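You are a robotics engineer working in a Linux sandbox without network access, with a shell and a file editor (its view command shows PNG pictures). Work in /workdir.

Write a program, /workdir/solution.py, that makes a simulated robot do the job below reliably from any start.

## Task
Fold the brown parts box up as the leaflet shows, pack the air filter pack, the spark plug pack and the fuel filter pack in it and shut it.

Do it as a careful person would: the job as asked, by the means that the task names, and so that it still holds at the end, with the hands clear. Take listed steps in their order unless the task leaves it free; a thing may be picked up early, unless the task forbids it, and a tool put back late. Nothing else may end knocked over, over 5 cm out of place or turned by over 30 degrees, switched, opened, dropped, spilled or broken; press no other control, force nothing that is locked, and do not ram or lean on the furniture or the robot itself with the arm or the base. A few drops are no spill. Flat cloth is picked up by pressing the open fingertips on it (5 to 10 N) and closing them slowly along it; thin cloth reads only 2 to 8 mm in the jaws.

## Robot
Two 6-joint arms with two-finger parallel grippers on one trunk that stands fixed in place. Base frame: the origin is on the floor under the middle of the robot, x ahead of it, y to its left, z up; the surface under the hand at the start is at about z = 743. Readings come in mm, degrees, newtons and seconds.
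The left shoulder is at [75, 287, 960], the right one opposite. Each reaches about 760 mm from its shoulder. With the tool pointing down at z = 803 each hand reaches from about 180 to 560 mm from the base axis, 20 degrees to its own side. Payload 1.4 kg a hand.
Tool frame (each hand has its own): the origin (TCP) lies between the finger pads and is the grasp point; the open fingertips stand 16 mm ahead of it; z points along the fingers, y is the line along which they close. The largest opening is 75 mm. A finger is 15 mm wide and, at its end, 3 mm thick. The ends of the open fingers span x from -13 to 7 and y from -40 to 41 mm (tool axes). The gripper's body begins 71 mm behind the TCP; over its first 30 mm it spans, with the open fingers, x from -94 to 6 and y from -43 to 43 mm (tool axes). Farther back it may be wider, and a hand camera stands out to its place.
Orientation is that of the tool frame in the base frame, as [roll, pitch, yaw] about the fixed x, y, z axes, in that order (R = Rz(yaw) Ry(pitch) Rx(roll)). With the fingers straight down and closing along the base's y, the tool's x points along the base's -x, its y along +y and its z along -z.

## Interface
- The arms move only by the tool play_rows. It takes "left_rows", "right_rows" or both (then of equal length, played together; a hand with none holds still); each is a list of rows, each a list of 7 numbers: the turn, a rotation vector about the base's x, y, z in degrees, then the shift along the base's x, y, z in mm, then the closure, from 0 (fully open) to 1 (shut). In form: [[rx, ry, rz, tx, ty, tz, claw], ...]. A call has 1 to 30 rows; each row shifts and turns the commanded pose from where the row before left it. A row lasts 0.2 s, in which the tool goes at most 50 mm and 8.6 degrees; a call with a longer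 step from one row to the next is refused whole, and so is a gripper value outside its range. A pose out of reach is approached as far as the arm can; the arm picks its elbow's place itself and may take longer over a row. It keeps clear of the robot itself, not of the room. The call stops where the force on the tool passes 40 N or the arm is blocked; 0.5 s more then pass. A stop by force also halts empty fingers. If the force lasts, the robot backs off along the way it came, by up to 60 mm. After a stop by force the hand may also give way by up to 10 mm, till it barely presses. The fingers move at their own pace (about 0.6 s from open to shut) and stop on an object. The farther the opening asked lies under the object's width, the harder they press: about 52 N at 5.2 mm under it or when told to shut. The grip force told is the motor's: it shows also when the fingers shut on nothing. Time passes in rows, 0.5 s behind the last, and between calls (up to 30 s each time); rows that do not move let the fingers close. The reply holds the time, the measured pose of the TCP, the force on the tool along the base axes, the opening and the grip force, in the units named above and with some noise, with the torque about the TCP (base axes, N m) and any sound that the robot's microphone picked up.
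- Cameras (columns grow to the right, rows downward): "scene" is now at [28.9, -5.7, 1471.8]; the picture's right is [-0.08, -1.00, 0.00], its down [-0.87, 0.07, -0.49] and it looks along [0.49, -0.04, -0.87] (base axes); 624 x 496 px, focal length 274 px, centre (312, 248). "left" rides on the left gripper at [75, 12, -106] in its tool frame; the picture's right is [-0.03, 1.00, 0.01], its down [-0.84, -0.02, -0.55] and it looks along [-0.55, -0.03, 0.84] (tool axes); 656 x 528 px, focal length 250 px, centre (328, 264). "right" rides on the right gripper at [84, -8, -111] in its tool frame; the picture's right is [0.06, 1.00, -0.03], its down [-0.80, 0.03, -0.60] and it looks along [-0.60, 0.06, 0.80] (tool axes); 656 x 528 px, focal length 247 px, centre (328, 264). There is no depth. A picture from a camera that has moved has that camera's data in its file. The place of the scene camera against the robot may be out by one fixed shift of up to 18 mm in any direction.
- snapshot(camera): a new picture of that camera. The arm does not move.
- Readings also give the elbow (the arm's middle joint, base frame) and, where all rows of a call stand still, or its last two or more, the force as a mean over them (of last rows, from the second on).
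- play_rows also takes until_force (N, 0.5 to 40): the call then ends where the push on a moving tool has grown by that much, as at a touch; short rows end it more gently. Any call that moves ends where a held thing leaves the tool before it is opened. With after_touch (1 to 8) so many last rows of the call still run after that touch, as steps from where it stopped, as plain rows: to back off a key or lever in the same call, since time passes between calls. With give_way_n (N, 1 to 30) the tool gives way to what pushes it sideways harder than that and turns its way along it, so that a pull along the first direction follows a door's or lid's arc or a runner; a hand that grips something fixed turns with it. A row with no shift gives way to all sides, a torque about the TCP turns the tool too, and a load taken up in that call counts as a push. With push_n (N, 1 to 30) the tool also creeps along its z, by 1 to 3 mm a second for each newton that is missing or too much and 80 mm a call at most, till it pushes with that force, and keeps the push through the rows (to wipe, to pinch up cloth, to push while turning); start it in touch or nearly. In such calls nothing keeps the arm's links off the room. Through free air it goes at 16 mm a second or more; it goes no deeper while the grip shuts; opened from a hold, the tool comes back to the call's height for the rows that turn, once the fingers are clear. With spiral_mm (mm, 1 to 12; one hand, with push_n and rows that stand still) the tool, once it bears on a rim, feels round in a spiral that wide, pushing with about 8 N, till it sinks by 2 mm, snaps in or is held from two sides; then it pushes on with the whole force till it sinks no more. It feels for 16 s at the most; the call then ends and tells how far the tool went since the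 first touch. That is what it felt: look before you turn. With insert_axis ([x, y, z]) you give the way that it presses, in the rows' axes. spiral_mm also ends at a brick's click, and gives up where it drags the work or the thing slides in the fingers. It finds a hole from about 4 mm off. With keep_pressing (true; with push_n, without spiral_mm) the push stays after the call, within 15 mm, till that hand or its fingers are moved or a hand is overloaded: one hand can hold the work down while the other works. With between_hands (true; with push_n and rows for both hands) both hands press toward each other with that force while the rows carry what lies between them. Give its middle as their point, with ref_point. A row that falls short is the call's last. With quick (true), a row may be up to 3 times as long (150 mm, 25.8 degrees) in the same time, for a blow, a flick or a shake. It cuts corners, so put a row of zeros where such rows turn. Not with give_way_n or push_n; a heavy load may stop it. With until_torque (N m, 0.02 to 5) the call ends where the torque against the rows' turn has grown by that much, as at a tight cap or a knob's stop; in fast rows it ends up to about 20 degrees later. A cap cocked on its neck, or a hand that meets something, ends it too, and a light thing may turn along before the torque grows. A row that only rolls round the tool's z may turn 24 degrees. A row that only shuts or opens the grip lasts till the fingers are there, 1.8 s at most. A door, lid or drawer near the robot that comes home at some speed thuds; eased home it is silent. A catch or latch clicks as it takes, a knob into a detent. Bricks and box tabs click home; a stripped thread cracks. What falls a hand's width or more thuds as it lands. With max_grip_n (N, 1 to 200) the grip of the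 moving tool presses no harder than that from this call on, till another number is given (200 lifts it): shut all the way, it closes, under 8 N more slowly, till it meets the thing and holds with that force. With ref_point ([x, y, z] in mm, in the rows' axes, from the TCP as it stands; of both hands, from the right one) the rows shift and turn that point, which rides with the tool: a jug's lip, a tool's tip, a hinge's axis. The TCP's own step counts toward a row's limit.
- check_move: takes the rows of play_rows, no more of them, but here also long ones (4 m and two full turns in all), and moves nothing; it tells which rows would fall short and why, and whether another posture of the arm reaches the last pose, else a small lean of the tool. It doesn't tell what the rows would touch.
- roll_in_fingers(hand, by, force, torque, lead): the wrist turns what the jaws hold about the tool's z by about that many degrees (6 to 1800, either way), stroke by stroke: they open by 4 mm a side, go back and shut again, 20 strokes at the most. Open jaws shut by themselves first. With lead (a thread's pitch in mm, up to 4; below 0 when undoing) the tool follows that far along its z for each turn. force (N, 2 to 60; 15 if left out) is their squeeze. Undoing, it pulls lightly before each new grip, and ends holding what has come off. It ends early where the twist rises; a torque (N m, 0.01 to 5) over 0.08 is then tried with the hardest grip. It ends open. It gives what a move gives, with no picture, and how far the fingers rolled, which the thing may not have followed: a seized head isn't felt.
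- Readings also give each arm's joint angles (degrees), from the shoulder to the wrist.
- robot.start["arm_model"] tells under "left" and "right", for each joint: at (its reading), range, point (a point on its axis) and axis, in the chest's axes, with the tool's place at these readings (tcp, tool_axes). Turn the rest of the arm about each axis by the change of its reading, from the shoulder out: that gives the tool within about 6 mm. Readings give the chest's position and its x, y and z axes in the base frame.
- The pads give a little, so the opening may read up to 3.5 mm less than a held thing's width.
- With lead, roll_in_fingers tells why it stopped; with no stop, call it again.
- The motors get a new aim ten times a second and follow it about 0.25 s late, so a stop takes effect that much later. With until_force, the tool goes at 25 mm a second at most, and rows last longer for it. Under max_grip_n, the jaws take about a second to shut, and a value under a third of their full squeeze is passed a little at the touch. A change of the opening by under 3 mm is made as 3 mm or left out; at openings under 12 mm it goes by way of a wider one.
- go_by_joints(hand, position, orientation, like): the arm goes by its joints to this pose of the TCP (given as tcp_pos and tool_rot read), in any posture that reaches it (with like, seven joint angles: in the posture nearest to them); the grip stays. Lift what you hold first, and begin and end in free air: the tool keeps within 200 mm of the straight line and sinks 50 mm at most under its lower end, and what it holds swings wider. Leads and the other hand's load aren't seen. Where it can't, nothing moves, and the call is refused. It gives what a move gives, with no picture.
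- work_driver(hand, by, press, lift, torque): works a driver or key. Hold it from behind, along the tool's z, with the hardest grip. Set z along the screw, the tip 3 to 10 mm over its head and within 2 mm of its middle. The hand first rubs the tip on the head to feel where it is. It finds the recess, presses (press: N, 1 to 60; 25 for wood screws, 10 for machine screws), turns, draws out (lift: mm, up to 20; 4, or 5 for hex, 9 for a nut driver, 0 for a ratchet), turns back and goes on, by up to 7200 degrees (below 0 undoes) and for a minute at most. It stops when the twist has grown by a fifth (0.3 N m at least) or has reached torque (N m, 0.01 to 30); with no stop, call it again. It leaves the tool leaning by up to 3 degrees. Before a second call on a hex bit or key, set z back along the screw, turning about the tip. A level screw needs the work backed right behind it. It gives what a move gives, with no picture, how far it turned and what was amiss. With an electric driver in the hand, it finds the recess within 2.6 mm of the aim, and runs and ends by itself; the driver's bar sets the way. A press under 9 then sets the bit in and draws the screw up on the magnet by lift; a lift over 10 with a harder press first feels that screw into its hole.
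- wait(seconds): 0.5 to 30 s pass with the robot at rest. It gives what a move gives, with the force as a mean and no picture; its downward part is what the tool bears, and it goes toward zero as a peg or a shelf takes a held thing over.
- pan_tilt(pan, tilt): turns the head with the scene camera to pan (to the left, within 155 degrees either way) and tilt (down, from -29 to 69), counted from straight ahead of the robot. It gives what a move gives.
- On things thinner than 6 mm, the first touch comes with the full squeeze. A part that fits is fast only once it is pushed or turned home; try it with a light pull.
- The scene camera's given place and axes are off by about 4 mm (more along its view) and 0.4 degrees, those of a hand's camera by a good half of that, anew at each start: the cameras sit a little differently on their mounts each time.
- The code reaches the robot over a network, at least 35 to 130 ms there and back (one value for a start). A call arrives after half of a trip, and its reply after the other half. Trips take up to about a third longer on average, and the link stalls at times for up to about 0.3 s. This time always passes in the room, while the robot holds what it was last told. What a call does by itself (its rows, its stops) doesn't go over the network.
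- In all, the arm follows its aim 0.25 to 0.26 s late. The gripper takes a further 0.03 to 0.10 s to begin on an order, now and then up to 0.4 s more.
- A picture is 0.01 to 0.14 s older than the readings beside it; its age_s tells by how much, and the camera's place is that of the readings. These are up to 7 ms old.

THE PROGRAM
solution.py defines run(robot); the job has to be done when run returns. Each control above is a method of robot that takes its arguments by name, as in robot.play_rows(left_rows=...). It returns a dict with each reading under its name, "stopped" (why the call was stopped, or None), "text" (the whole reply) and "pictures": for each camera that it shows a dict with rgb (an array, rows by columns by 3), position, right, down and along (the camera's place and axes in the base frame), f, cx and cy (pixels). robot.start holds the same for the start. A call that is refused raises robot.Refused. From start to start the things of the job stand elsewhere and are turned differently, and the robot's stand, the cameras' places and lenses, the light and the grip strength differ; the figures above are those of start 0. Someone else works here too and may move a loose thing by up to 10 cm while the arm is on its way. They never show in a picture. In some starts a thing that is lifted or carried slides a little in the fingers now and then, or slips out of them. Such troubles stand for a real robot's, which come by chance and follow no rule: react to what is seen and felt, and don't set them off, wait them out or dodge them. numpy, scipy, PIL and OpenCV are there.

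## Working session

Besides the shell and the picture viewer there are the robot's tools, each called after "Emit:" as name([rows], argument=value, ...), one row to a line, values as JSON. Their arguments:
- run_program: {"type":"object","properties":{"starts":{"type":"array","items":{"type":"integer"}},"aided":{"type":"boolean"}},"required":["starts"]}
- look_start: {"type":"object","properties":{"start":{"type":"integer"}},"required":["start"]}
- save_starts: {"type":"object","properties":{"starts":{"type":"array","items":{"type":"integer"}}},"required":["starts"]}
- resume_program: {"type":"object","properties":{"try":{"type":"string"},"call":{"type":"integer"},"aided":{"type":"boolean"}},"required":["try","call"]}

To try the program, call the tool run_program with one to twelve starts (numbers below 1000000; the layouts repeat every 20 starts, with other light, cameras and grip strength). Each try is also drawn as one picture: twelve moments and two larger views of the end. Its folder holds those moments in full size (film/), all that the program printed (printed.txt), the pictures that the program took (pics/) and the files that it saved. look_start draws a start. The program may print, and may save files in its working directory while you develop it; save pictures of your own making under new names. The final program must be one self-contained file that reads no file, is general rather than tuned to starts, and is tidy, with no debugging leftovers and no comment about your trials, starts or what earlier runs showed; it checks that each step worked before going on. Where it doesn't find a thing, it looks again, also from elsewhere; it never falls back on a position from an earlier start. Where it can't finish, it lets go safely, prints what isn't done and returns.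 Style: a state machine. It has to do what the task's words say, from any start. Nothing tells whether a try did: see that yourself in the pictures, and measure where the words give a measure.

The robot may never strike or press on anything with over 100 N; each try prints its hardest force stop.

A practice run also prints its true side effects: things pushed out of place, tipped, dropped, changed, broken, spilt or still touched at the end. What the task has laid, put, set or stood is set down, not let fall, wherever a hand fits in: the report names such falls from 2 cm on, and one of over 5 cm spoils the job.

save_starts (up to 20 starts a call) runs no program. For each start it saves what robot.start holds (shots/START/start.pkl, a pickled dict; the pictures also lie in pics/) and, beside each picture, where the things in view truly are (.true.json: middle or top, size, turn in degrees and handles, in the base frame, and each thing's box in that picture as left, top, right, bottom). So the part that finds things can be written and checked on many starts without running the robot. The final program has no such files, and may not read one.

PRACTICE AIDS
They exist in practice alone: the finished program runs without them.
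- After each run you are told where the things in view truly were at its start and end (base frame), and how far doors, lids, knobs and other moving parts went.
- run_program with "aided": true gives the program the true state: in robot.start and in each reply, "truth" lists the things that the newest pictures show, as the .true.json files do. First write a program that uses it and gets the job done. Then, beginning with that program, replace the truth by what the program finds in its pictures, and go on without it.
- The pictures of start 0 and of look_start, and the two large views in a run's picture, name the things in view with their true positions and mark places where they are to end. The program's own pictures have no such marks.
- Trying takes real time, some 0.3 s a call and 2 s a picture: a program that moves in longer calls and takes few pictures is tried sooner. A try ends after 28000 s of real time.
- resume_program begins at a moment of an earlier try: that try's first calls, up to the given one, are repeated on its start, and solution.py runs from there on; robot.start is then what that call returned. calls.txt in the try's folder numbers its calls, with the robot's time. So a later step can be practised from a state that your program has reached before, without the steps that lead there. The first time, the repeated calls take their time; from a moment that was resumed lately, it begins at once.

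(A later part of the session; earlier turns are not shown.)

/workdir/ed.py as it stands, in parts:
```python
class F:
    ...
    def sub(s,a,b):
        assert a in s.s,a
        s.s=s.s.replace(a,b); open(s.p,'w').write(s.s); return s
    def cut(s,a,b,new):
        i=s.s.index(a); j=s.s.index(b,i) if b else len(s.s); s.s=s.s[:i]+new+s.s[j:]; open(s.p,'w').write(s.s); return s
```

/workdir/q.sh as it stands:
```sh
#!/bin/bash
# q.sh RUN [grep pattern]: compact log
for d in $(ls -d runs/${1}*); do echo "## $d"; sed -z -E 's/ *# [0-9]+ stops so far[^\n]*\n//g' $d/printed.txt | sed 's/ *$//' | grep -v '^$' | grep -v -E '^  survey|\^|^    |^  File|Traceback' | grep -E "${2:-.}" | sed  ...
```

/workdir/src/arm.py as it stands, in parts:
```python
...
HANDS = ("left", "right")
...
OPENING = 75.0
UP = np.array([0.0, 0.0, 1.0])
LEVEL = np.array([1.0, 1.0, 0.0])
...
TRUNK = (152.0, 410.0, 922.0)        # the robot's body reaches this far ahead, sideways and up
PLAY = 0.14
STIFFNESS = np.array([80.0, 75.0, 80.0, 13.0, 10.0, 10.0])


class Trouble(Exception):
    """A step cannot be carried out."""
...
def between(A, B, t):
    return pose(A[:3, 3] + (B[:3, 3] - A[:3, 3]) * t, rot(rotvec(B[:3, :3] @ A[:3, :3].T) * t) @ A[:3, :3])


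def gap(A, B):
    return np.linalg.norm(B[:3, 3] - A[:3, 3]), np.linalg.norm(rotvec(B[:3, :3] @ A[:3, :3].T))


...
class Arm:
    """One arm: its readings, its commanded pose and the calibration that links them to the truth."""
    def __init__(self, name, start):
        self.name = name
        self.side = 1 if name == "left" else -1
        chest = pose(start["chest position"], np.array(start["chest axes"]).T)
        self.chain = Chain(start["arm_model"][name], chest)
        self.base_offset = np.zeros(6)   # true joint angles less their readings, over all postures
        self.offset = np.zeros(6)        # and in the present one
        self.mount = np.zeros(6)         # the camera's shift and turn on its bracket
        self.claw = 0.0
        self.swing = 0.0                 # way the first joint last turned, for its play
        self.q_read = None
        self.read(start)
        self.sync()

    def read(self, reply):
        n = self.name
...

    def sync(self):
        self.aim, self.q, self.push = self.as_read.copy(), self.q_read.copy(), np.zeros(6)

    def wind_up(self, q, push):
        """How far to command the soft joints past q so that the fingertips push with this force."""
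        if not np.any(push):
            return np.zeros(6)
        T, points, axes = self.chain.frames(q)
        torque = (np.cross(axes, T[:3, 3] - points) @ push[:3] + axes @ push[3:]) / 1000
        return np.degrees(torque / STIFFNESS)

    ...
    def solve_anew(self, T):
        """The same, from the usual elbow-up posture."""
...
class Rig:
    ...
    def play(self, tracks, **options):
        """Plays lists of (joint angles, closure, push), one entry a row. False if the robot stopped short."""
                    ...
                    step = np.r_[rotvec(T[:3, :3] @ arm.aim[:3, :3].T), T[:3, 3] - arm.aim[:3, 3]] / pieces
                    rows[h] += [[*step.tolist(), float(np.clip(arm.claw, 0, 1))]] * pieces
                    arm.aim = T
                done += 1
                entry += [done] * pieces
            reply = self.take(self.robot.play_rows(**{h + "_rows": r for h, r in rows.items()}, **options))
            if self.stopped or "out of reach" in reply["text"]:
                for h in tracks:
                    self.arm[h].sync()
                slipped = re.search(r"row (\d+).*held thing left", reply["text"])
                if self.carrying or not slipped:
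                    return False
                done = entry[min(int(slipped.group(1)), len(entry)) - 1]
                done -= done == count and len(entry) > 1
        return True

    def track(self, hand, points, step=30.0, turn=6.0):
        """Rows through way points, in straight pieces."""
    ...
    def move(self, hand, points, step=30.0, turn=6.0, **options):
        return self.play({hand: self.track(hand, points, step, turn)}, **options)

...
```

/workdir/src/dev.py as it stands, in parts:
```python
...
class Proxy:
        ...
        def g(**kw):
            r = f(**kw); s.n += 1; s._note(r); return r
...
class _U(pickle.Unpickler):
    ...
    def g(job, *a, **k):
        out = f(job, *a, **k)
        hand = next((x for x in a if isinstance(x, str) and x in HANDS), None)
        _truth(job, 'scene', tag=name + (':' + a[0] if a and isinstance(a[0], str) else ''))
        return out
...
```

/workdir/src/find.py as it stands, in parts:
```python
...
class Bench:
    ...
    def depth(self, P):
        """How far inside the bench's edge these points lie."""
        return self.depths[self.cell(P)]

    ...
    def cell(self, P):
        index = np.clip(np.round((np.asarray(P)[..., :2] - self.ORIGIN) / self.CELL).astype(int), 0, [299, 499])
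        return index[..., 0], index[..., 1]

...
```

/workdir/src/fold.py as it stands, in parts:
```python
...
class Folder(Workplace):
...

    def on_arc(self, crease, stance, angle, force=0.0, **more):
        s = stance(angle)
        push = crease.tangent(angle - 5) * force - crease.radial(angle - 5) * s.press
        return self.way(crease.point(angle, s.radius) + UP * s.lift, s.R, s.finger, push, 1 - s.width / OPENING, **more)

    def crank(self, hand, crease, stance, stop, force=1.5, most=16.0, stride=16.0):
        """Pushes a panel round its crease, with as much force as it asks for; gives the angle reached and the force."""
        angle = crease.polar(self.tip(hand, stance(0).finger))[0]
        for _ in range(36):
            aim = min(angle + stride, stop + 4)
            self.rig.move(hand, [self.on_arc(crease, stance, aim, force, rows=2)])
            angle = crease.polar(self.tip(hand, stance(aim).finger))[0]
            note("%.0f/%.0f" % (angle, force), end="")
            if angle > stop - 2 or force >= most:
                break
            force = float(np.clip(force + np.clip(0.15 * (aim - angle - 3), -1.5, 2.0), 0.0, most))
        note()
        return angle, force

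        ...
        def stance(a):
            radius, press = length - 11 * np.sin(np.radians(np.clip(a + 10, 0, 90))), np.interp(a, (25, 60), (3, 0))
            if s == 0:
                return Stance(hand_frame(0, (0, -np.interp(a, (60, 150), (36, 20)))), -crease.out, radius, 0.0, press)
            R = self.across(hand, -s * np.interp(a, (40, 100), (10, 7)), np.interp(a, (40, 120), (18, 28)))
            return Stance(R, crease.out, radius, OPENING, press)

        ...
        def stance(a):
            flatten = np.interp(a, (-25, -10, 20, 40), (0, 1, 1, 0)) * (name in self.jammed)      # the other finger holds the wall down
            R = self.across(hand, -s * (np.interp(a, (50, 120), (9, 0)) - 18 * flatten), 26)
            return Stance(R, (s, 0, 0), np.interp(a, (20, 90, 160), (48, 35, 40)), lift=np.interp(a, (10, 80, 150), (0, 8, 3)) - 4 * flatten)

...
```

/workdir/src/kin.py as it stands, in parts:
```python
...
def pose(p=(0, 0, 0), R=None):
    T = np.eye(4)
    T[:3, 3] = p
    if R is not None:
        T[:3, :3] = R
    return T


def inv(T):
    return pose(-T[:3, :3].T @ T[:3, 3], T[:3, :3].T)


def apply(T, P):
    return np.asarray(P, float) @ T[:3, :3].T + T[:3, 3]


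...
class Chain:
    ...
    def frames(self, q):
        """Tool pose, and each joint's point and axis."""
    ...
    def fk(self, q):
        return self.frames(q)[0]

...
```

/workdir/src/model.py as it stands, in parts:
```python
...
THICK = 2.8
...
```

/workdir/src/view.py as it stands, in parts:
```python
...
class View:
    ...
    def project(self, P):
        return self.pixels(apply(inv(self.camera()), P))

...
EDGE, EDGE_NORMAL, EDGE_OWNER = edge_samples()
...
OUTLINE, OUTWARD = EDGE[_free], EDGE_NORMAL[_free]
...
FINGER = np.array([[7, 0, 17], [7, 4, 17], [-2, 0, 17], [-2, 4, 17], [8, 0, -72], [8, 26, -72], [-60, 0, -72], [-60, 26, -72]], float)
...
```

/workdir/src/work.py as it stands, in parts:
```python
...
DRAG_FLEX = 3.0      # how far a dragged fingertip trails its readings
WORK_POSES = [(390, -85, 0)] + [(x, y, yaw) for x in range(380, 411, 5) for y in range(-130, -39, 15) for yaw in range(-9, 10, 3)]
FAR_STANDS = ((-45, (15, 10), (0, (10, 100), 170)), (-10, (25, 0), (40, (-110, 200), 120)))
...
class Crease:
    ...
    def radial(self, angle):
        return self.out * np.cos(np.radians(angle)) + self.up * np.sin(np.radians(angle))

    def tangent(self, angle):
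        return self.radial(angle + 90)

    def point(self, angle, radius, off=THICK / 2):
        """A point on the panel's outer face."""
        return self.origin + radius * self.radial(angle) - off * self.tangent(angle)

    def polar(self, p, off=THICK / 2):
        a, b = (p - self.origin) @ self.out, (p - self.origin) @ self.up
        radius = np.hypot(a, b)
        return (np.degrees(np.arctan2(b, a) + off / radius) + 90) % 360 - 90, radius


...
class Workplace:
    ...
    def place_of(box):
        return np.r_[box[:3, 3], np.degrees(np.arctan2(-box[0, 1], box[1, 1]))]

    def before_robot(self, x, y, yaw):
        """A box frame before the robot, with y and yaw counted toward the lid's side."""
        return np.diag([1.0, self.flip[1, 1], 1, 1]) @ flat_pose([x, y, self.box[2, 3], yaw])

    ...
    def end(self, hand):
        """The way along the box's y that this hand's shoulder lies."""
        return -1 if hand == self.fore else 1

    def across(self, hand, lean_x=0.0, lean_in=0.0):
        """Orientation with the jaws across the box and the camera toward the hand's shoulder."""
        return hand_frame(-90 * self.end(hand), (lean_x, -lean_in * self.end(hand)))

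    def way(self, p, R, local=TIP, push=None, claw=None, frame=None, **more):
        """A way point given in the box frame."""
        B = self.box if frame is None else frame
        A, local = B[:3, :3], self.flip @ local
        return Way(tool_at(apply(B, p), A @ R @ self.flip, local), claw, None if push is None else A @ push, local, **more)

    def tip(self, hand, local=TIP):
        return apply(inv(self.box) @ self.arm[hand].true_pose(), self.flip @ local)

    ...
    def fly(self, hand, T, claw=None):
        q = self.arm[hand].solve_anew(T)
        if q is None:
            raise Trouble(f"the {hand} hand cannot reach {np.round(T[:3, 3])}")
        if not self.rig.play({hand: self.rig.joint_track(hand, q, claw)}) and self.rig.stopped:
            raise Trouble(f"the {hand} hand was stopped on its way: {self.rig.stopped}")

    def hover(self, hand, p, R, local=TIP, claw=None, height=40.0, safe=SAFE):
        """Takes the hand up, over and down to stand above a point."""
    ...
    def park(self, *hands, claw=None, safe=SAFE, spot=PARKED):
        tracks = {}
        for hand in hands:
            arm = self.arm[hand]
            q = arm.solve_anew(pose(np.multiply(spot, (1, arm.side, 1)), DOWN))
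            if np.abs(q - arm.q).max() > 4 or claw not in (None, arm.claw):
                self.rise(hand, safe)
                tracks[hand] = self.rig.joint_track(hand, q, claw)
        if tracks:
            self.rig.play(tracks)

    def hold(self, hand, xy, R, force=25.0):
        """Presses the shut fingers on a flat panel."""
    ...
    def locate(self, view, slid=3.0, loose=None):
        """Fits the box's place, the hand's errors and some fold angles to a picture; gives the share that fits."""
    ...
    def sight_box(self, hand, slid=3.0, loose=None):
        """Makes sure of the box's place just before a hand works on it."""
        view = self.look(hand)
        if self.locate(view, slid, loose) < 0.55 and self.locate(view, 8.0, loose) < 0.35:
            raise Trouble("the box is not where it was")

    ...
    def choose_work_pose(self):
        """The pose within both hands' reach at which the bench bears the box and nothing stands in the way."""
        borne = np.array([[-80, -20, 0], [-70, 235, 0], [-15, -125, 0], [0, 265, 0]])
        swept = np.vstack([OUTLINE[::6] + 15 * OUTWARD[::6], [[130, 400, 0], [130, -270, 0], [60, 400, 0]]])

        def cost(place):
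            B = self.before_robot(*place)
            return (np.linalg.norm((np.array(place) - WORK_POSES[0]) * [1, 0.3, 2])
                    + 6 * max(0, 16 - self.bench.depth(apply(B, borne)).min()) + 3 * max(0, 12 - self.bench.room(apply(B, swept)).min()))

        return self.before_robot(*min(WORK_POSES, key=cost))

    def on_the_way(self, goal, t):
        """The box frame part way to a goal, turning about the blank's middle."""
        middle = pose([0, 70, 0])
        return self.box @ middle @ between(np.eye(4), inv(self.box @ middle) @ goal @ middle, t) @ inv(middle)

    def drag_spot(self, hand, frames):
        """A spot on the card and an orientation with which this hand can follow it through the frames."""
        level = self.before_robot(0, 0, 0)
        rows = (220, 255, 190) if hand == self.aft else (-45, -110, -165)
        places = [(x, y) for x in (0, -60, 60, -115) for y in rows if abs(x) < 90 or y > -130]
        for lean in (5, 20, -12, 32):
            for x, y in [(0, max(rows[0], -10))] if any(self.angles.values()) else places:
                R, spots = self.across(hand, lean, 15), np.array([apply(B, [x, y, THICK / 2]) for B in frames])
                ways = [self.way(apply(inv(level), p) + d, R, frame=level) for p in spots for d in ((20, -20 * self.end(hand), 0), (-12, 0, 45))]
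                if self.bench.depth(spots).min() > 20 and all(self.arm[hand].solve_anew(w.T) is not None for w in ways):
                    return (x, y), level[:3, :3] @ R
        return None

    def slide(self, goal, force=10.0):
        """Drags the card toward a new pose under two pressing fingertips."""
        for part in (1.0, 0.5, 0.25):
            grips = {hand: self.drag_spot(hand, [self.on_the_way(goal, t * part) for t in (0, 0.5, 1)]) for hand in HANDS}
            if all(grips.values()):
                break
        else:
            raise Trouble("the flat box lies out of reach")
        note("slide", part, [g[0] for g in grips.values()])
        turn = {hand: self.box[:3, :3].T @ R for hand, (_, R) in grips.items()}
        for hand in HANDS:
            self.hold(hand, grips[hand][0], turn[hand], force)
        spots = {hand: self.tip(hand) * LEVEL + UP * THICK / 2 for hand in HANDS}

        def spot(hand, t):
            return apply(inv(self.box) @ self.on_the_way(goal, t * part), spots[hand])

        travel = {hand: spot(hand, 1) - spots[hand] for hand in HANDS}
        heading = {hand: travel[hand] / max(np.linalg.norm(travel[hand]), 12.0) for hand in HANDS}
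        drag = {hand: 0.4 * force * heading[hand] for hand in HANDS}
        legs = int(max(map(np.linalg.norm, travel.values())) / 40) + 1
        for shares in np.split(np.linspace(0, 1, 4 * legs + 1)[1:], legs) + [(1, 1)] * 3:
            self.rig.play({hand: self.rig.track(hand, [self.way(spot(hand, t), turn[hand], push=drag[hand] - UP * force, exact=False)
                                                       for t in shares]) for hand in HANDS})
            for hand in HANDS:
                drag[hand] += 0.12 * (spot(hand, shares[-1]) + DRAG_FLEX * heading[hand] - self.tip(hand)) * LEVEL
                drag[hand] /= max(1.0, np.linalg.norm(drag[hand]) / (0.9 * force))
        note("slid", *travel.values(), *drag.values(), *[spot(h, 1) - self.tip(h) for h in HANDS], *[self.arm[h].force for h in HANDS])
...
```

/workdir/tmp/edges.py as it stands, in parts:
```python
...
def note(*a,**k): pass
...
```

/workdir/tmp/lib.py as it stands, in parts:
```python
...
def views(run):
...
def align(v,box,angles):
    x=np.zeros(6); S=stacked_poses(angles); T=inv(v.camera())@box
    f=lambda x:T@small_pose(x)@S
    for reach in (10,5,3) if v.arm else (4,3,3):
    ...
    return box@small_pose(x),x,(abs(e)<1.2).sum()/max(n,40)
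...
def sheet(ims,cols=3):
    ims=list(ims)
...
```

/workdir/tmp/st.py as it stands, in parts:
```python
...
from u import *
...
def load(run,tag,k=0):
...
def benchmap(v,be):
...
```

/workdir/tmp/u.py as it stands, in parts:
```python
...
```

View /workdir/tmp/a.png

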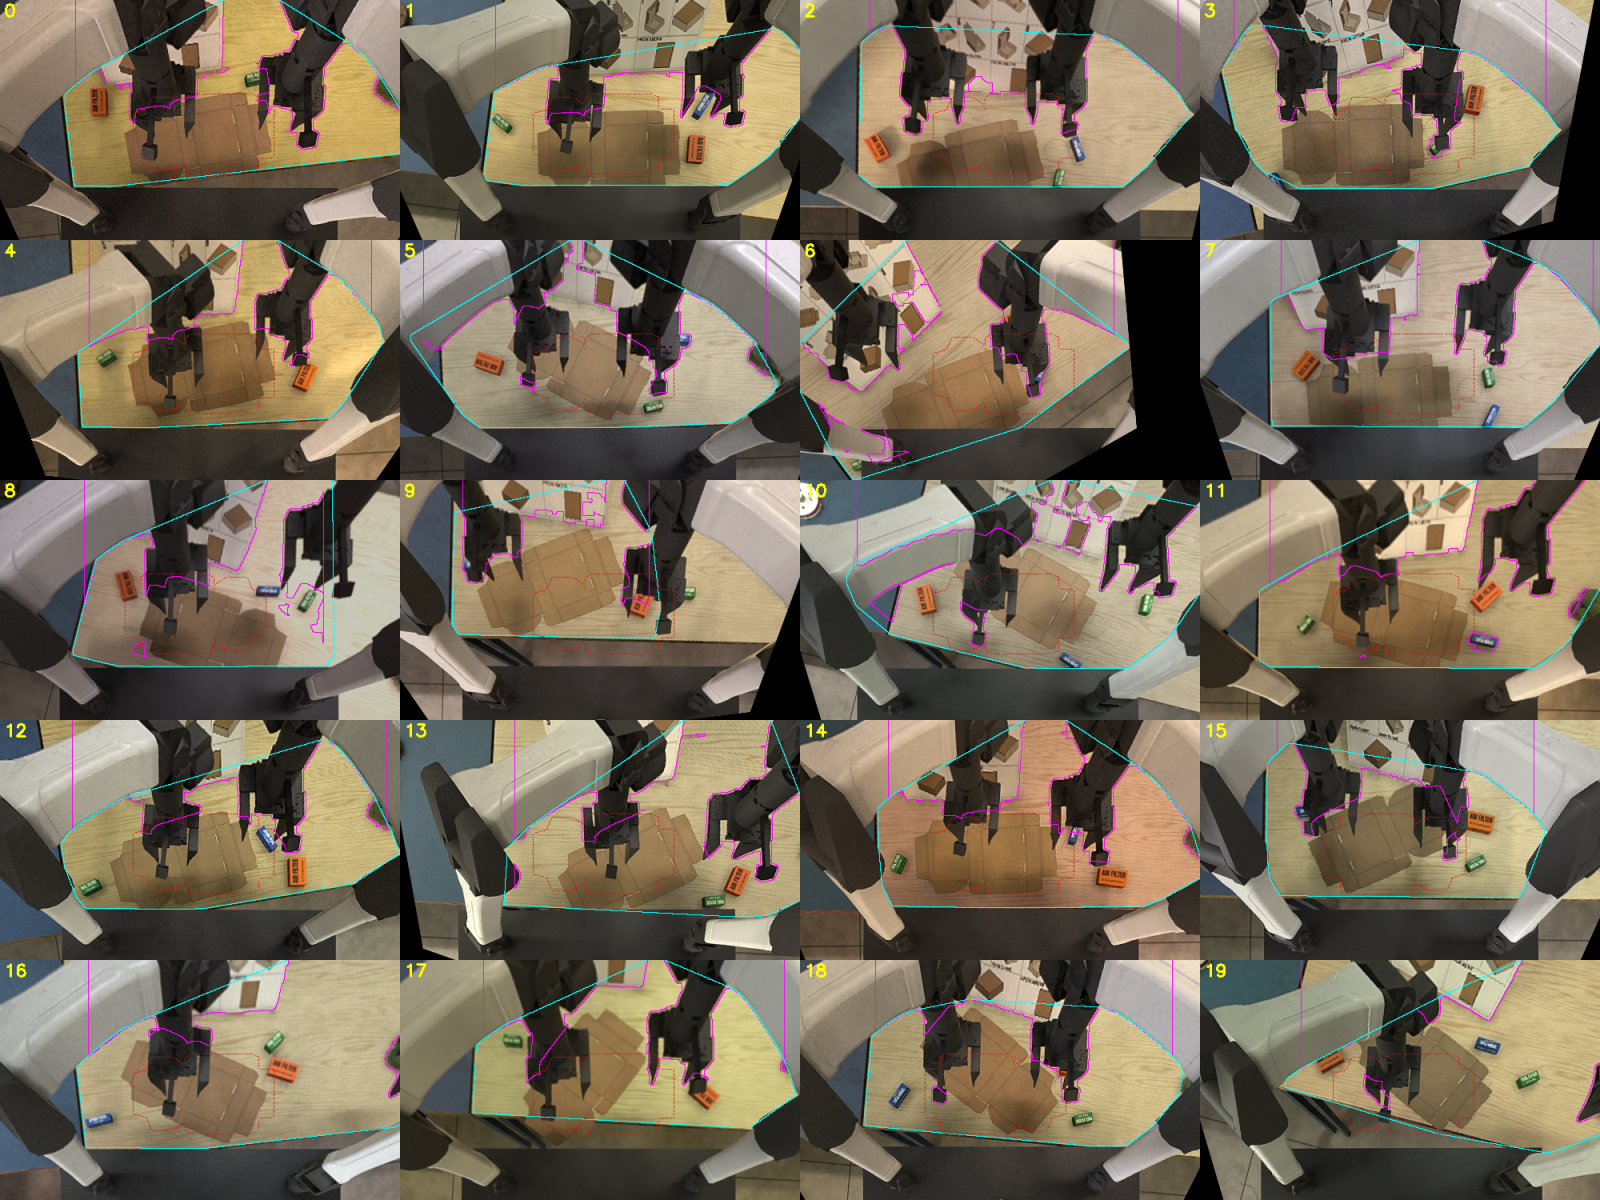

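```bash
cd /workdir && python3 - <<'E'
exec(open('tmp/lib.py').read())
for run in ('060_start26','058_start26'):
  for v in views(run):
    r=v.r
    if v.name=='right' and r['true'].get('fear-',0)>80 and r['true']['fear-']<100:
        T,w,q=r['hands']['right']; b,x,sh=align(v,r['box'],r['true'])
        print(run,r['n'],{k:r['true'][k] for k in ('front','rim','inner','side+','fear+')},'tips',apply(inv(r['box'])@T,[[3,-37.5,16],[3,37.5,16]]).round(1).tolist(),'aligned',apply(inv(b)@T,[[3,-37.5,16],[3,37.5,16]]).round(1).tolist(),round(sh,2),q)
E
for r in 060_start17 060_start22 058_start28 058_start26 055_start9; do ./q.sh $r | grep -A1 -E "locate right.*'fear\+'" | tail -1 | cut -c1-120; done
```

```text
060_start26 486 {'front': 0.0, 'rim': 0.3, 'inner': 10.8, 'side+': 81.6, 'fear+': -1.2} tips [[-40.2, -60.4, 108.5], [-114.8, -62.9, 115.5]] aligned [[-39.5, -63.3, 109.0], [-114.2, -65.3, 115.9]] 0.98 [ 22.2   6.5 123.5  42.9  62.3 -62.8]
060_start26 491 {'front': -0.0, 'rim': 0.3, 'inner': 10.8, 'side+': 81.6, 'fear+': -1.2} tips [[135.1, -91.9, 72.2], [61.5, -95.8, 85.8]] aligned [[134.9, -92.9, 73.3], [61.2, -96.9, 86.6]] 0.64 [  9.4  49.9  65.9  69.6  61.3 -79.2]
060_start26 499 {'front': 1.3, 'rim': 0.3, 'inner': 10.8, 'side+': 82.9, 'fear+': 3.8} tips [[85.4, -122.8, 2.1], [11.2, -126.5, 12.2]] aligned [[93.3, -120.9, 0.5], [19.1, -126.9, 10.4]] 0.62 [  6.3  43.6  95.5  45.8  61.4 -82.8]
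058_start26 402 {'front': 0.2, 'rim': 1.2, 'inner': 11.9, 'side+': 86.2, 'fear+': -12.0} tips [[-30.1, -55.2, 106.2], [-104.8, -56.2, 113.2]] aligned [[-30.2, -59.0, 106.1], [-104.8, -59.7, 113.2]] 0.96 [ 21.7  11.6 117.8  44.6  63.5 -63.5]
058_start26 406 {'front': 0.2, 'rim': 1.2, 'inner': 11.9, 'side+': 86.2, 'fear+': -12.0} tips [[143.4, -85.8, 68.2], [69.9, -88.2, 82.8]] aligned [[147.5, -85.6, 68.0], [73.9, -88.3, 82.5]] 0.94 [ 10.3  60.4  47.9  78.2  62.2 -78.1]
058_start26 416 {'front': 1.1, 'rim': 1.2, 'inner': 11.9, 'side+': 86.2, 'fear+': 1.0} tips [[94.3, -117.2, 0.2], [20.2, -119.6, 11.7]] aligned [[96.9, -118.4, -0.4], [22.8, -120.5, 11.0]] 0.65 [  7.8  48.4  86.7  50.2  62.6 -81. ]
058_start26 419 {'front': 1.0, 'rim': 1.2, 'inner': 11.9, 'side+': 86.3, 'fear+': -5.6} tips [[107.0, -56.8, 108.9], [32.0, -55.5, 109.0]] aligned [[105.6, -55.6, 108.7], [30.6, -55.0, 108.9]] 0.92 [ 16.6  34.   85.7  51.2  65.1 -68. ]
058_start26 430 {'front': 1.0, 'rim': 1.2, 'inner': 11.9, 'side+': 86.3, 'fear+': -5.6} tips [[145.6, -89.8, 70.0], [72.0, -91.8, 84.3]] aligned [[146.6, -88.3, 68.9], [72.9, -90.3, 82.6]] 0.93 [ 10.4  57.4  52.7  74.8  62.6 -77.3]
058_start26 440 {'front': 1.2, 'rim': 1.2, 'inner': 11.9, 'side+': 86.3, 'fear+': 1.0} tips [[92.9, -117.5, 0.1], [18.9, -120.1, 11.6]] aligned [[95.0, -115.3, -2.0], [20.9, -118.4, 9.2]] 0.59 [  7.7  47.7  88.   49.1  62.6 -80.8]
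058_start26 443 {'front': 1.0, 'rim': 1.2, 'inner': 11.9, 'side+': 86.3, 'fear+': -5.2} tips [[107.4, -57.0, 109.6], [32.4, -55.9, 109.4]] aligned [[107.6, -55.2, 109.3], [32.6, -55.1, 109.2]] 0.91 [ 16.6  33.4  86.7  50.2  65.3 -67.8]
058_start26 454 {'front': 1.0, 'rim': 1.2, 'inner': 11.9, 'side+': 86.3, 'fear+': -5.2} tips [[146.3, -90.0, 72.5], [72.6, -91.9, 86.4]] aligned [[147.4, -88.9, 71.1], [73.6, -90.8, 84.6]] 0.93 [ 10.   56.2  54.6  73.8  62.4 -76.9]
058_start26 464 {'front': 1.1, 'rim': 1.2, 'inner': 11.9, 'side+': 86.3, 'fear+': 1.0} tips [[91.8, -117.0, -0.5], [17.8, -119.7, 11.5]] aligned [[94.2, -114.7, -2.4], [20.2, -117.9, 9.2]] 0.6 [  7.5  47.3  88.8  48.7  62.5 -80.1]
058_start26 467 {'front': 1.0, 'rim': 1.2, 'inner': 11.9, 'side+': 86.3, 'fear+': -5.0} tips [[106.6, -57.1, 109.3], [31.6, -55.9, 109.3]] aligned [[108.1, -55.4, 108.8], [33.1, -55.2, 108.8]] 0.91 [ 16.5  32.8  87.6  49.7  65.3 -67. ]
058_start26 478 {'front': 1.0, 'rim': 1.2, 'inner': 11.9, 'side+': 86.3, 'fear+': -5.0} tips [[146.6, -89.9, 72.6], [72.9, -91.9, 86.2]] aligned [[146.4, -88.1, 71.5], [72.7, -90.1, 84.8]] 0.95 [ 10.   54.9  56.9  72.3  62.4 -76.2]
058_start26 488 {'front': 1.1, 'rim': 1.3, 'inner': 11.9, 'side+': 86.3, 'fear+': 1.1} tips [[92.7, -118.0, 0.8], [18.6, -120.4, 12.2]] aligned [[95.3, -115.5, -1.1], [21.2, -118.5, 9.9]] 0.55 [  7.4  46.3  90.4  47.4  62.6 -79.4]
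058_start26 491 {'front': 1.0, 'rim': 1.3, 'inner': 11.9, 'side+': 86.3, 'fear+': -4.9} tips [[106.6, -56.5, 109.5], [31.6, -55.5, 109.5]] aligned [[106.7, -54.6, 109.2], [31.7, -54.4, 109.2]] 0.92 [ 16.6  32.4  88.2  49.3  65.5 -66.5]
058_start26 502 {'front': 0.9, 'rim': 1.3, 'inner': 11.9, 'side+': 86.3, 'fear+': -4.9} tips [[144.2, -89.1, 71.5], [70.6, -90.9, 85.6]] aligned [[144.8, -88.2, 70.3], [71.0, -89.9, 84.0]] 0.94 [  9.9  54.1  58.7  71.2  62.4 -75.5]
058_start26 512 {'front': 1.1, 'rim': 1.3, 'inner': 11.9, 'side+': 86.3, 'fear+': 1.2} tips [[92.8, -117.4, 0.9], [18.7, -119.9, 12.2]] aligned [[95.4, -114.9, -0.7], [21.3, -118.2, 10.3]] 0.52 [  7.4  45.9  91.2  46.8  62.6 -79.1]
058_start26 515 {'front': 1.0, 'rim': 1.3, 'inner': 11.9, 'side+': 86.3, 'fear+': -4.8} tips [[106.0, -57.5, 110.3], [31.0, -56.2, 110.0]] aligned [[106.1, -55.2, 109.8], [31.1, -54.8, 109.6]] 0.91 [ 16.3  31.5  89.5  48.3  65.5 -65.8]
058_start26 526 {'front': 1.0, 'rim': 1.3, 'inner': 11.9, 'side+': 86.3, 'fear+': -4.8} tips [[144.9, -89.4, 71.3], [71.2, -90.8, 85.0]] aligned [[145.6, -89.0, 70.2], [71.8, -90.2, 83.5]] 0.94 [  9.7  53.   60.6  69.8  62.4 -74.7]
058_start26 536 {'front': 1.1, 'rim': 1.3, 'inner': 11.9, 'side+': 86.3, 'fear+': 1.2} tips [[93.3, -116.8, 0.8], [19.2, -119.3, 12.1]] aligned [[95.1, -114.3, -1.3], [21.0, -117.4, 9.6]] 0.61 [  7.3  45.4  92.1  46.   62.5 -78.4]
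058_start26 539 {'front': 1.0, 'rim': 1.3, 'inner': 11.9, 'side+': 86.3, 'fear+': -4.8} tips [[107.2, -56.3, 109.6], [32.2, -55.1, 109.1]] aligned [[107.4, -54.3, 108.8], [32.4, -53.8, 108.3]] 0.92 [ 16.5  31.4  89.9  47.7  65.8 -65.2]
058_start26 550 {'front': 0.9, 'rim': 1.3, 'inner': 11.9, 'side+': 86.3, 'fear+': -4.8} tips [[145.1, -88.9, 71.6], [71.4, -91.0, 85.5]] aligned [[145.4, -87.7, 70.8], [71.6, -89.8, 84.3]] 0.94 [  9.5  53.   60.6  70.1  62.3 -75.1]
058_start26 560 {'front': 1.1, 'rim': 1.3, 'inner': 11.9, 'side+': 86.3, 'fear+': 1.1} tips [[92.1, -117.8, 1.1], [17.9, -119.7, 12.3]] aligned [[94.4, -115.5, -1.0], [20.2, -118.0, 9.8]] 0.61 [  7.1  44.7  93.4  45.1  62.5 -77.6]
058_start26 563 {'front': 1.0, 'rim': 1.3, 'inner': 11.9, 'side+': 86.3, 'fear+': -4.8} tips [[105.9, -56.2, 109.0], [30.9, -55.3, 109.1]] aligned [[107.2, -55.0, 108.3], [32.2, -55.0, 108.4]] 0.9 [ 16.2  31.3  90.   48.1  65.8 -65. ]
 -12/1 2/0 9/0 18/1 33/1 46/1 58/1 70/1 82/1 97/2 113/1 128/1 144/1 156/0
 -14/1 -1/0 8/0 18/1 31/1 44/1 56/1 68/1 83/1 98/1 112/1 128/1 143/0 155/0
 -39/1 -17/1 -3/0 1/0 3/1 4/3 5/5 8/6
 -14/1 0/0 10/0 19/0 33/1 45/1 58/1 69/1 84/1 99/1 113/1 129/1 143/0 154/0
```

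```bash
cd /workdir/tmp && python3 - <<'E'
from st import *
np.set_printoptions(precision=2)
for run in ('060_start26','060_start17','060_start22','060_start4','058_start28','058_start26'):
    for tag,k in (('clear',0),('sides',0),('ears',0),('ears',-1)):
        try: j=load(run,tag,k)
        except Exception as e: continue
        print(run,tag,*[str(a.q_read-a.q)+str((a.as_read-a.aim)[:3,3].round(1)) for a in j.arm.values()])
E
head -c 1500 ../runs/060_start26/calls.txt; ls ../runs/060_start26 | head -30
```

```text
060_start26 clear [ 0.22  0.59 -0.39  0.2   0.57  0.46][ 0.1  1.1 -0.5] [-0.16  0.24 -0.03  0.08  0.13 -0.12][-0.9 -1.  -0.8]
060_start26 sides [ 0.37  0.1  -0.13 -0.3  -0.02 -0.01][ 1.9 -0.4 -0.2] [ 0.21  0.36  0.4  -0.19 -0.1  -0.6 ][-0.2  1.  -3.2]
060_start26 ears [ 0.46  0.29 -0.2  -0.34 -0.01 -0.18][ 2.7 -0.4 -0.9] [-0.63  1.84 -0.08  1.32 -2.81 -1.84][-9.3  0.9 -8.7]
060_start26 ears [ 0.46  0.24  0.28 -0.71 -0.31 -0.42][ 2.4 -0.7 -2.5] [-0.77  1.54  0.28  0.64 -2.79 -1.45][-9.2  0.5 -8.6]
060_start17 clear [ 0.4   0.02 -0.02 -0.32  0.17  0.23][ 1.9 -0.1 -0.2] [0.03 0.21 0.02 0.02 0.25 0.17][-0.   0.  -0.6]
060_start17 sides [ 0.19  0.27 -0.26 -0.33 -0.13  0.37][ 2.7 -0.3 -0.3] [-0.55  0.16  0.36 -0.03 -0.49 -1.19][-1.3 -0.6 -1.9]
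060_start17 ears [ 0.23  0.11  0.23 -0.42  0.13 -0.18][ 0.9  0.5 -1.1] [-0.27  0.48  0.41 -0.11 -0.01 -0.39][-2.3 -2.8 -4.9]
060_start17 ears [ 0.07  0.49  0.38 -0.5  -0.29  0.33][-3.1  0.3 -4.4] [-0.13  0.68 -0.41 -0.07 -0.36 -0.6 ][ 2.8 -0.8 -0.8]
060_start22 clear [ 0.33  0.46 -0.32 -0.19  0.21  0.31][ 2.3  0.3 -0.6] [ 0.06 -0.22  0.67 -0.41  0.27  0.19][-1.4  0.3 -1.7]
060_start22 sides [-0.09  0.01  0.05 -0.34 -0.28 -0.37][ 1.2  0.7 -0.5] [ 0.19  0.2   0.09  0.1  -0.17 -0.28][ 0.2  1.2 -1. ]
060_start22 ears [-0.1  -0.11 -0.04 -0.07 -0.19 -0.56][0.4 0.4 0.1] [-0.09  0.44  0.05 -0.05  0.23 -0.1 ][-1.1 -1.2 -3.1]
060_start22 ears [-0.05  0.19  0.6  -0.63  0.43  0.06][-0.4  2.1 -3.7] [ 0.05  0.39 -0.56  0.32 -0.38 -0.5 ][1.9 0.1 0.9]
060_start4 clear [ 0.13  0.12  0.05 -0.31  0.55  0.41][ 0.7  1.  -0.6] [ 0.3   0.49  0.16 -0.19  0.28  0.61][ 0.5  0.2 -2.3]
058_start28 clear [ 1.06  0.17  0.28 -0.16  0.42  1.08][ 0.8 -3.8 -1.6] [ 0.08 -0.04 -0.77  0.36  0.21  0.04][ 1.7 -0.9  3.3]
058_start28 sides [ 0.36  0.38  0.15 -0.46 -0.2  -0.1 ][ 2.3 -1.1 -2.1] [-0.36  0.38 -0.04 -0.21 -0.32 -0.57][ 0.8 -1.5 -1.2]
058_start28 ears [-0.07  0.68  0.1  -0.33 -0.04  0.23][-1.7  0.8 -4.9] [ 0.21 -0.19 -0.63  0.48 -0.21  0.03][1.7 1.  3.1]
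058_start28 ears [ 0.04  0.34  0.02 -0.76 -0.46 -0.37][ 3.   0.2 -2.3] [-0.17  0.88 -0.56  0.06 -0.24 -0.64][ 1.2  0.2 -3.8]
058_start26 clear [ 0.18  0.16 -0.05 -0.14  0.37 -0.05][ 0.   0.9 -0.6] [-0.11  0.48 -0.21  0.28  0.18 -0.07][-0.5 -0.5 -0.7]
058_start26 sides [ 0.07  0.75 -0.45 -0.16 -0.15 -0.11][ 2.2  0.8 -1.2] [ 0.16  0.19  0.22 -0.16 -0.27 -0.7 ][ 0.4  0.8 -2.2]
058_start26 ears [ 0.23  0.73 -0.75  0.06 -0.08 -0.15][2.9 0.7 0.1] [-0.12 -0.06  0.96 -0.73  0.12 -0.14][-2.7 -1.1 -3.2]
058_start26 ears [-0.5   0.45  0.38 -0.21 -0.47 -1.09][ 0.2  4.3 -5.1] [ 0.35  0.78  0.85 -1.16 -2.17  0.99][ 4.3  7.1 -7.4]
1 3.2 s play_rows
2 4.6 s pan_tilt
3 4.7 s snapshot
4 10.4 s play_rows
5 11.5 s wait
6 11.6 s snapshot
7 13.8 s play_rows
8 14.9 s wait
9 15.0 s snapshot
10 18.0 s play_rows
11 21.0 s play_rows
12 22.1 s wait
13 22.2 s snapshot
14 24.2 s play_rows
15 25.3 s wait
16 25.4 s snapshot
17 27.9 s play_rows
18 28.9 s pan_tilt
19 29.1 s snapshot
20 30.7 s pan_tilt
21 30.8 s snapshot
22 32.7 s pan_tilt
23 32.8 s snapshot
24 34.4 s pan_tilt
25 34.4 s snapshot
26 36.4 s pan_tilt
27 36.5 s snapshot
28 39.3 s pan_tilt
29 39.4 s snapshot
30 41.7 s play_rows
31 43.6 s pan_tilt
32 43.7 s snapshot
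33 45.2 s pan_tilt
34 45.3 s snapshot
35 47.3 s pan_tilt
36 47.4 s snapshot
37 48.9 s pan_tilt
38 49.0 s snapshot
39 51.0 s pan_tilt
40 51.0 s snapshot
41 53.8 s pan_tilt
42 53.9 s snapshot
43 56.1 s play_rows
44 58.0 s pan_tilt
45 58.2 s snapshot
46 58.3 s snapshot
47 62.6 s play_rows
48 63.9 s wait
49 64.0 s snapshot
50 65.0 s play_rows
51 66.4 s play_rows
52 67.4 s play_rows
53 68.8 s play_rows
54 72.8 s play_rows
55 74.6 s play_rows
56 77.0 s play_rows
57 78.6 s play_rows
58 79.5 s play_rows
59 80.8 s play_rows
60 82.5 s play_rows
61 84.3 s play_rows
62 85.4 s wait
63 85.5 s snapshot
64 86.7 s play_rows
65 88.8 s play_rows
66 89.8 s pan_tilt
67 89.9 s snapshot
68 91.5 s pan_tilt
69 91.5 s snapshot
70 93.5 s pan_tilt
71 93.6 s snapshot
72 95.2 s pan_tilt
73 95.2 s snapshot
74 97.2 s pan_tilt
75 97.2 s snapshot
76 100.0 s pan_tilt
77 100.1 s snapshot
78 102.4 s play_rows
79 104.3 s pan_tilt
80 104calls.txt
film
film.png
pics
printed.txt
solution.py
state_clear_138.pkl
state_clear_46.pkl
state_clear_92.pkl
state_ears_370.pkl
state_ears_426.pkl
state_place_139.pkl
state_place_160.pkl
state_place_178.pkl
state_sides_212.pkl
state_trouble_310.pkl
state_trouble_435.pkl
state_trouble_445.pkl
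state_trouble_509.pkl
views.pkl
```

```bash
cd /workdir && cat ed.py src/x.py
python3 - <<'E'
from ed import F
F('src/arm.py').sub('''        self.read(start)
        self.sync()
''','''        self.read(start)
        self.sync(np.zeros(6))
        self.doubt = 0.0
''').sub('''    def sync(self):
        self.aim, self.q, self.push = self.as_read.copy(), self.q_read.copy(), np.zeros(6)
''','''    def sync(self, push):
        """Reckons the commanded pose from the readings, after a call that fell short."""
        self.q, self.push, self.doubt = self.q_read.copy(), push, 1.0
        self.aim = self.chain.fk(self.q + self.wind_up(self.q, push))

    def trim(self):
        """In free air, draws a commanded pose that is in doubt toward the measured one."""
        self.aim = between(self.aim, pose(UP * SAG) @ self.as_read, self.doubt)
        self.doubt /= 1 + self.doubt
''').sub('''PLAY = 0.14
''','''PLAY = 0.14
SAG = 1.5
''').sub('''                    self.arm[h].sync()
''','''                    self.arm[h].sync(self.arm[h].push * (not self.stopped))
''')
F('src/work.py').sub('''            raise Trouble(f"the {hand} hand was stopped on its way: {self.rig.stopped}")
''','''            raise Trouble(f"the {hand} hand was stopped on its way: {self.rig.stopped}")
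        self.arm[hand].trim()
''').sub('''        if tracks:
            self.rig.play(tracks)
''','''        if tracks and self.rig.play(tracks):
            for hand in tracks:
                self.arm[hand].trim()
''').sub('''        if self.locate(view, slid, loose) < 0.55 and self.locate(view, 8.0, loose) < 0.35:
''','''        share = self.locate(view, slid, loose)
        if share < 0.55 and max(share, self.locate(view, 8.0, loose)) < 0.35:
''')
E
grep -h -i "stopped\|measured" runs/05[3-9]*/printed.txt runs/060*/printed.txt | cut -c1-220 | sed -E 's/^ *# [0-9]+ //; s/[0-9]+/N/g' | sort | uniq -c
```

```text
class F:
    def __init__(s,p): s.p='/workdir/'+p; s.s=open(s.p).read()
    def sub(s,a,b):
        assert a in s.s,a
        s.s=s.s.replace(a,b); open(s.p,'w').write(s.s); return s
    def cut(s,a,b,new):
        i=s.s.index(a); j=s.s.index(b,i) if b else len(s.s); s.s=s.s[:i]+new+s.s[j:]; open(s.p,'w').write(s.s); return s

def exp(self):
    self.pry("side+", self.fore, -30, (27,), 27., 20.)
    self.pry("side-", self.fore, -20, (27,), 24., 12.)
    self.pry("inner", self.fore, -22, (27,), 27., 20.)
    self.park(self.fore)
    self.pry("flap", self.aft, 0, (27,), 27., 20.)
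    self.pry("wing+", self.aft, 235, (27,), 27., 20.)
    self.pry("wing-", self.aft, 235, (27,), 24., 12.)
    return None
Job.sides=exp
      1 stopped in row N (left hand): the held thing left the tool; the commanded pose is now the measured one
      2 stopped in row N (right hand): the force on the tool passed its limit at N N (the readings are from after the stop); the commanded pose is now the measured one
      4 stopped in row N (right hand): the held thing left the tool; the commanded pose is now the measured one
```

```bash
cd /workdir && python3 - <<'E'
from ed import F
F('src/arm.py').sub('''        self.aim = between(self.aim, pose(UP * SAG) @ self.as_read, self.doubt)
        self.doubt /= 1 + self.doubt
''','''        share = 1.0 if gap(self.aim, self.as_read)[0] > 10 else self.doubt
        self.aim, self.doubt = between(self.aim, pose(UP * SAG) @ self.as_read, share), share / (1 + share)
''')
F('src/work.py').cut('''    def drag_spot(''',None,'''    def drag_spot(self, hand, frames):
        """A spot on the card and an orientation with which this hand can follow it through the frames."""
        level = self.before_robot(0, 0, 0)
        rows = (255, 220, 190) if hand == self.aft else (-165, -110, -45)
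        places = [(x, y) for x in (0, -60, 60, -115) for y in rows if abs(x) < 90 or y > -130]
        for lean in (5, 20, -12, 32):
            for x, y in [(0, max(rows[1], -10))] if any(self.angles.values()) else places:
                R, spots = self.across(hand, lean, 15), np.array([apply(B, [x, y, THICK / 2]) for B in frames])
                ways = [self.way(apply(inv(level), p) + d, R, frame=level) for p in spots for d in ((20, -20 * self.end(hand), 0), (-25, 0, 45))]
                if self.bench.depth(spots).min() > 20 and all(self.arm[hand].solve_anew(w.T) is not None for w in ways):
                    return (x, y), self.box[:3, :3].T @ level[:3, :3] @ R
        return None

    def slide(self, goal, hands=HANDS):
        """Drags the card toward a new pose under pressing fingertips; the one with the shorter way presses less, or it would brake."""
        for part in (1.0, 0.5, 0.25):
            grips = {hand: self.drag_spot(hand, [self.on_the_way(goal, t * part) for t in (0, 0.5, 1)]) for hand in hands}
            if all(grips.values()):
                break
        else:
            raise Trouble("the flat box lies out of reach")
        spots = {hand: np.array([*grips[hand][0], THICK / 2]) for hand in hands}

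        def spot(hand, t):
            return apply(inv(self.box) @ self.on_the_way(goal, t * part), spots[hand])

        length = {hand: np.linalg.norm(spot(hand, 1) - spots[hand]) for hand in hands}
        heading = {hand: (spot(hand, 1) - spots[hand]) / max(length[hand], 8.0) for hand in hands}
        force = {hand: 4 + 9 * length[hand] / max(length.values()) for hand in hands}
        drag = {hand: 0.4 * force[hand] * heading[hand] for hand in hands}
        note("slide", part, [g[0] for g in grips.values()])
        for hand in hands:
            self.hold(hand, *grips[hand], force[hand])
            spots[hand] = self.tip(hand) * LEVEL + UP * THICK / 2
        legs = int(max(length.values()) / 40) + 1
        for shares in np.split(np.linspace(0, 1, 4 * legs + 1)[1:], legs) + [(1, 1)] * 3:
            self.rig.play({hand: self.rig.track(hand, [self.way(spot(hand, t), grips[hand][1], push=drag[hand] - UP * force[hand], exact=False)
                                                       for t in shares]) for hand in hands})
            for hand in hands:
                drag[hand] += 0.12 * (spot(hand, shares[-1]) + DRAG_FLEX * heading[hand] - self.tip(hand)) * LEVEL
                drag[hand] /= max(1.0, np.linalg.norm(drag[hand]) / (0.9 * force[hand]))
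        note("slid", *[(heading[h] * length[h])[:2] for h in hands], *[d[:2] for d in drag.values()], *[(spot(h, 1) - self.tip(h))[:2] for h in hands], *[self.arm[h].force for h in hands])
        for hand in hands:
            p, R = self.tip(hand) * LEVEL + UP * THICK / 2, grips[hand][1]
            self.rig.move(hand, [self.way(p, R, push=-UP * force[hand], rows=2, exact=False), self.way(p, R), self.way(p + UP * 45, R, exact=False)])
''').sub('''WORK_POSES = [(390, -85, 0)] + [(x, y, yaw) for x in range(380, 411, 5) for y in range(-130, -39, 15) for yaw in range(-9, 10, 3)]''',
'''WORK_POSES = [(397, -85, 0)] + [(x, y, yaw) for x in range(389, 410, 4) for y in range(-125, -44, 10) for yaw in range(-6, 7, 2)]''').sub('''        """The pose within both hands' reach at which the bench bears the box and nothing stands in the way."""
''','''        """The pose in both hands' reach at which the bench bears the box, nothing is in the way and no edge to be pried lies on the bench's edge."""
        pried = np.array([[-149.5, -20, 0], [-137.5, 235, 0], [-25, -193.5, 0], [0, 333.5, 0]])
''').sub('''            return (np.linalg.norm((np.array(place) - WORK_POSES[0]) * [1, 0.3, 2])
''','''            return (np.linalg.norm((np.array(place) - WORK_POSES[0]) * [1, 0.3, 2]) + 1.5 * np.maximum(0, 20 - abs(self.bench.depth(apply(B, pried)) - 5)).sum()
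''')
F('src/fold.py').sub('''    def on_arc(self, crease, stance, angle, force=0.0, **more):
        s = stance(angle)
        push = crease.tangent(angle - 5) * force - crease.radial(angle - 5) * s.press
        return self.way(crease.point(angle, s.radius) + UP * s.lift, s.R, s.finger, push, 1 - s.width / OPENING, **more)
''','''    def on_arc(self, crease, stance, angle, force=0.0, behind=5.0, wider=0.0, **more):
        s = stance(angle)
        push = crease.tangent(angle - behind) * force - crease.radial(angle - behind) * s.press
        return self.way(crease.point(angle, s.radius + wider) + UP * s.lift, s.R, s.finger, push, 1 - s.width / OPENING, **more)
''').sub('''        angle = crease.polar(self.tip(hand, stance(0).finger))[0]
        for _ in range(36):
            aim = min(angle + stride, stop + 4)
            self.rig.move(hand, [self.on_arc(crease, stance, aim, force, rows=2)])
            angle = crease.polar(self.tip(hand, stance(aim).finger))[0]
            note("%.0f/%.0f" % (angle, force), end="")
''','''        angle, wider = crease.polar(self.tip(hand, stance(0).finger))[0], 0.0
        for _ in range(36):
            aim = min(angle + stride, stop + 4)
            s = stance(aim)
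            self.rig.move(hand, [self.on_arc(crease, stance, aim, force, max(5.0, 0.6 * (aim - angle)), wider, rows=2)])
            angle, radius = crease.polar(self.tip(hand, s.finger))
            wider = float(np.clip(wider + 0.6 * (s.radius - 2 - radius), 0, 14 * (s.press == 0)))
            note("%.0f/%.0f/%.0f" % (angle, force, radius - s.radius), end="")
''')
E
cd tmp; python3 - <<'E'
from st import *
np.set_printoptions(precision=2)
for run,tag in (('060_start17','front'),('060_start17','lock'),('060_start22','front')):
    j=load(run,tag)
    print([np.round(gap(a.chain.fk(a.q_read),a.as_read),2) for a in j.arm.values()])
for run in ('060_start26','060_start17','060_start4','058_start28','060_start22'):
    j=load(run,'clear'); print(run,j.place_of(j.choose_work_pose()))
E
```

```text
[array([0.63, 0.09]), array([0.59, 0.13])]
[array([0.39, 0.13]), array([0.6 , 0.12])]
[array([0.45, 0.08]), array([0.24, 0.13])]
060_start26 [397. -85. 743.  -0.]
060_start17 [397.   -85.   746.33  -0.  ]
060_start4 [397.   -85.   742.27  -0.  ]
058_start28 [ 397.     85.    737.96 -180.  ]
060_start22 [ 389.   -125.    740.03    4.  ]
```

```bash
cd /workdir && python3 - <<'E'
import sys; sys.path.insert(0,'tmp')
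import st
exec(open('tmp/lib.py').read())
vs=list(views('060_start26')); j=st.load('060_start26','clear')
ims=[]
for i in (79,80):
    v=vs[i]; m=v.rgb[...,::-1].copy(); m=cv2.convertScaleAbs(m,alpha=min(2,235/np.percentile(m,97)))
    be=j.bench; cells=np.stack(np.mgrid[:300,:500],-1)*3+be.ORIGIN; P=cells[np.abs(be.depths)<1]
    for p in v.project(np.c_[P,np.full(len(P),be.z)]): cv2.circle(m,tuple(int(a) for a in p),1,(255,255,0),-1)
    for p in v.project(apply(v.r['box'],[[-149.5,-20,0],[-157.5,-20,0]])): cv2.circle(m,tuple(int(a) for a in p),2,(0,0,255),-1)
    ims.append(cv2.resize(m[::-1,::-1][130:430,130:430],(600,600),interpolation=cv2.INTER_CUBIC))
v=list(views('060_start22')); j=st.load('060_start22','clear')
v0=[x for x in v if x.name=='scene'][0]; m=np.ascontiguousarray(st.benchmap(v0,j.bench))
for p in apply(j.before_robot(397,-85,0),OUTLINE): i,k=j.bench.cell(p); m[299-i,499-k]=(0,0,255)
ims.append(cv2.resize(m[:,100:400],(600,600)))
sheet(ims)
E
```

```text
(no output)
```

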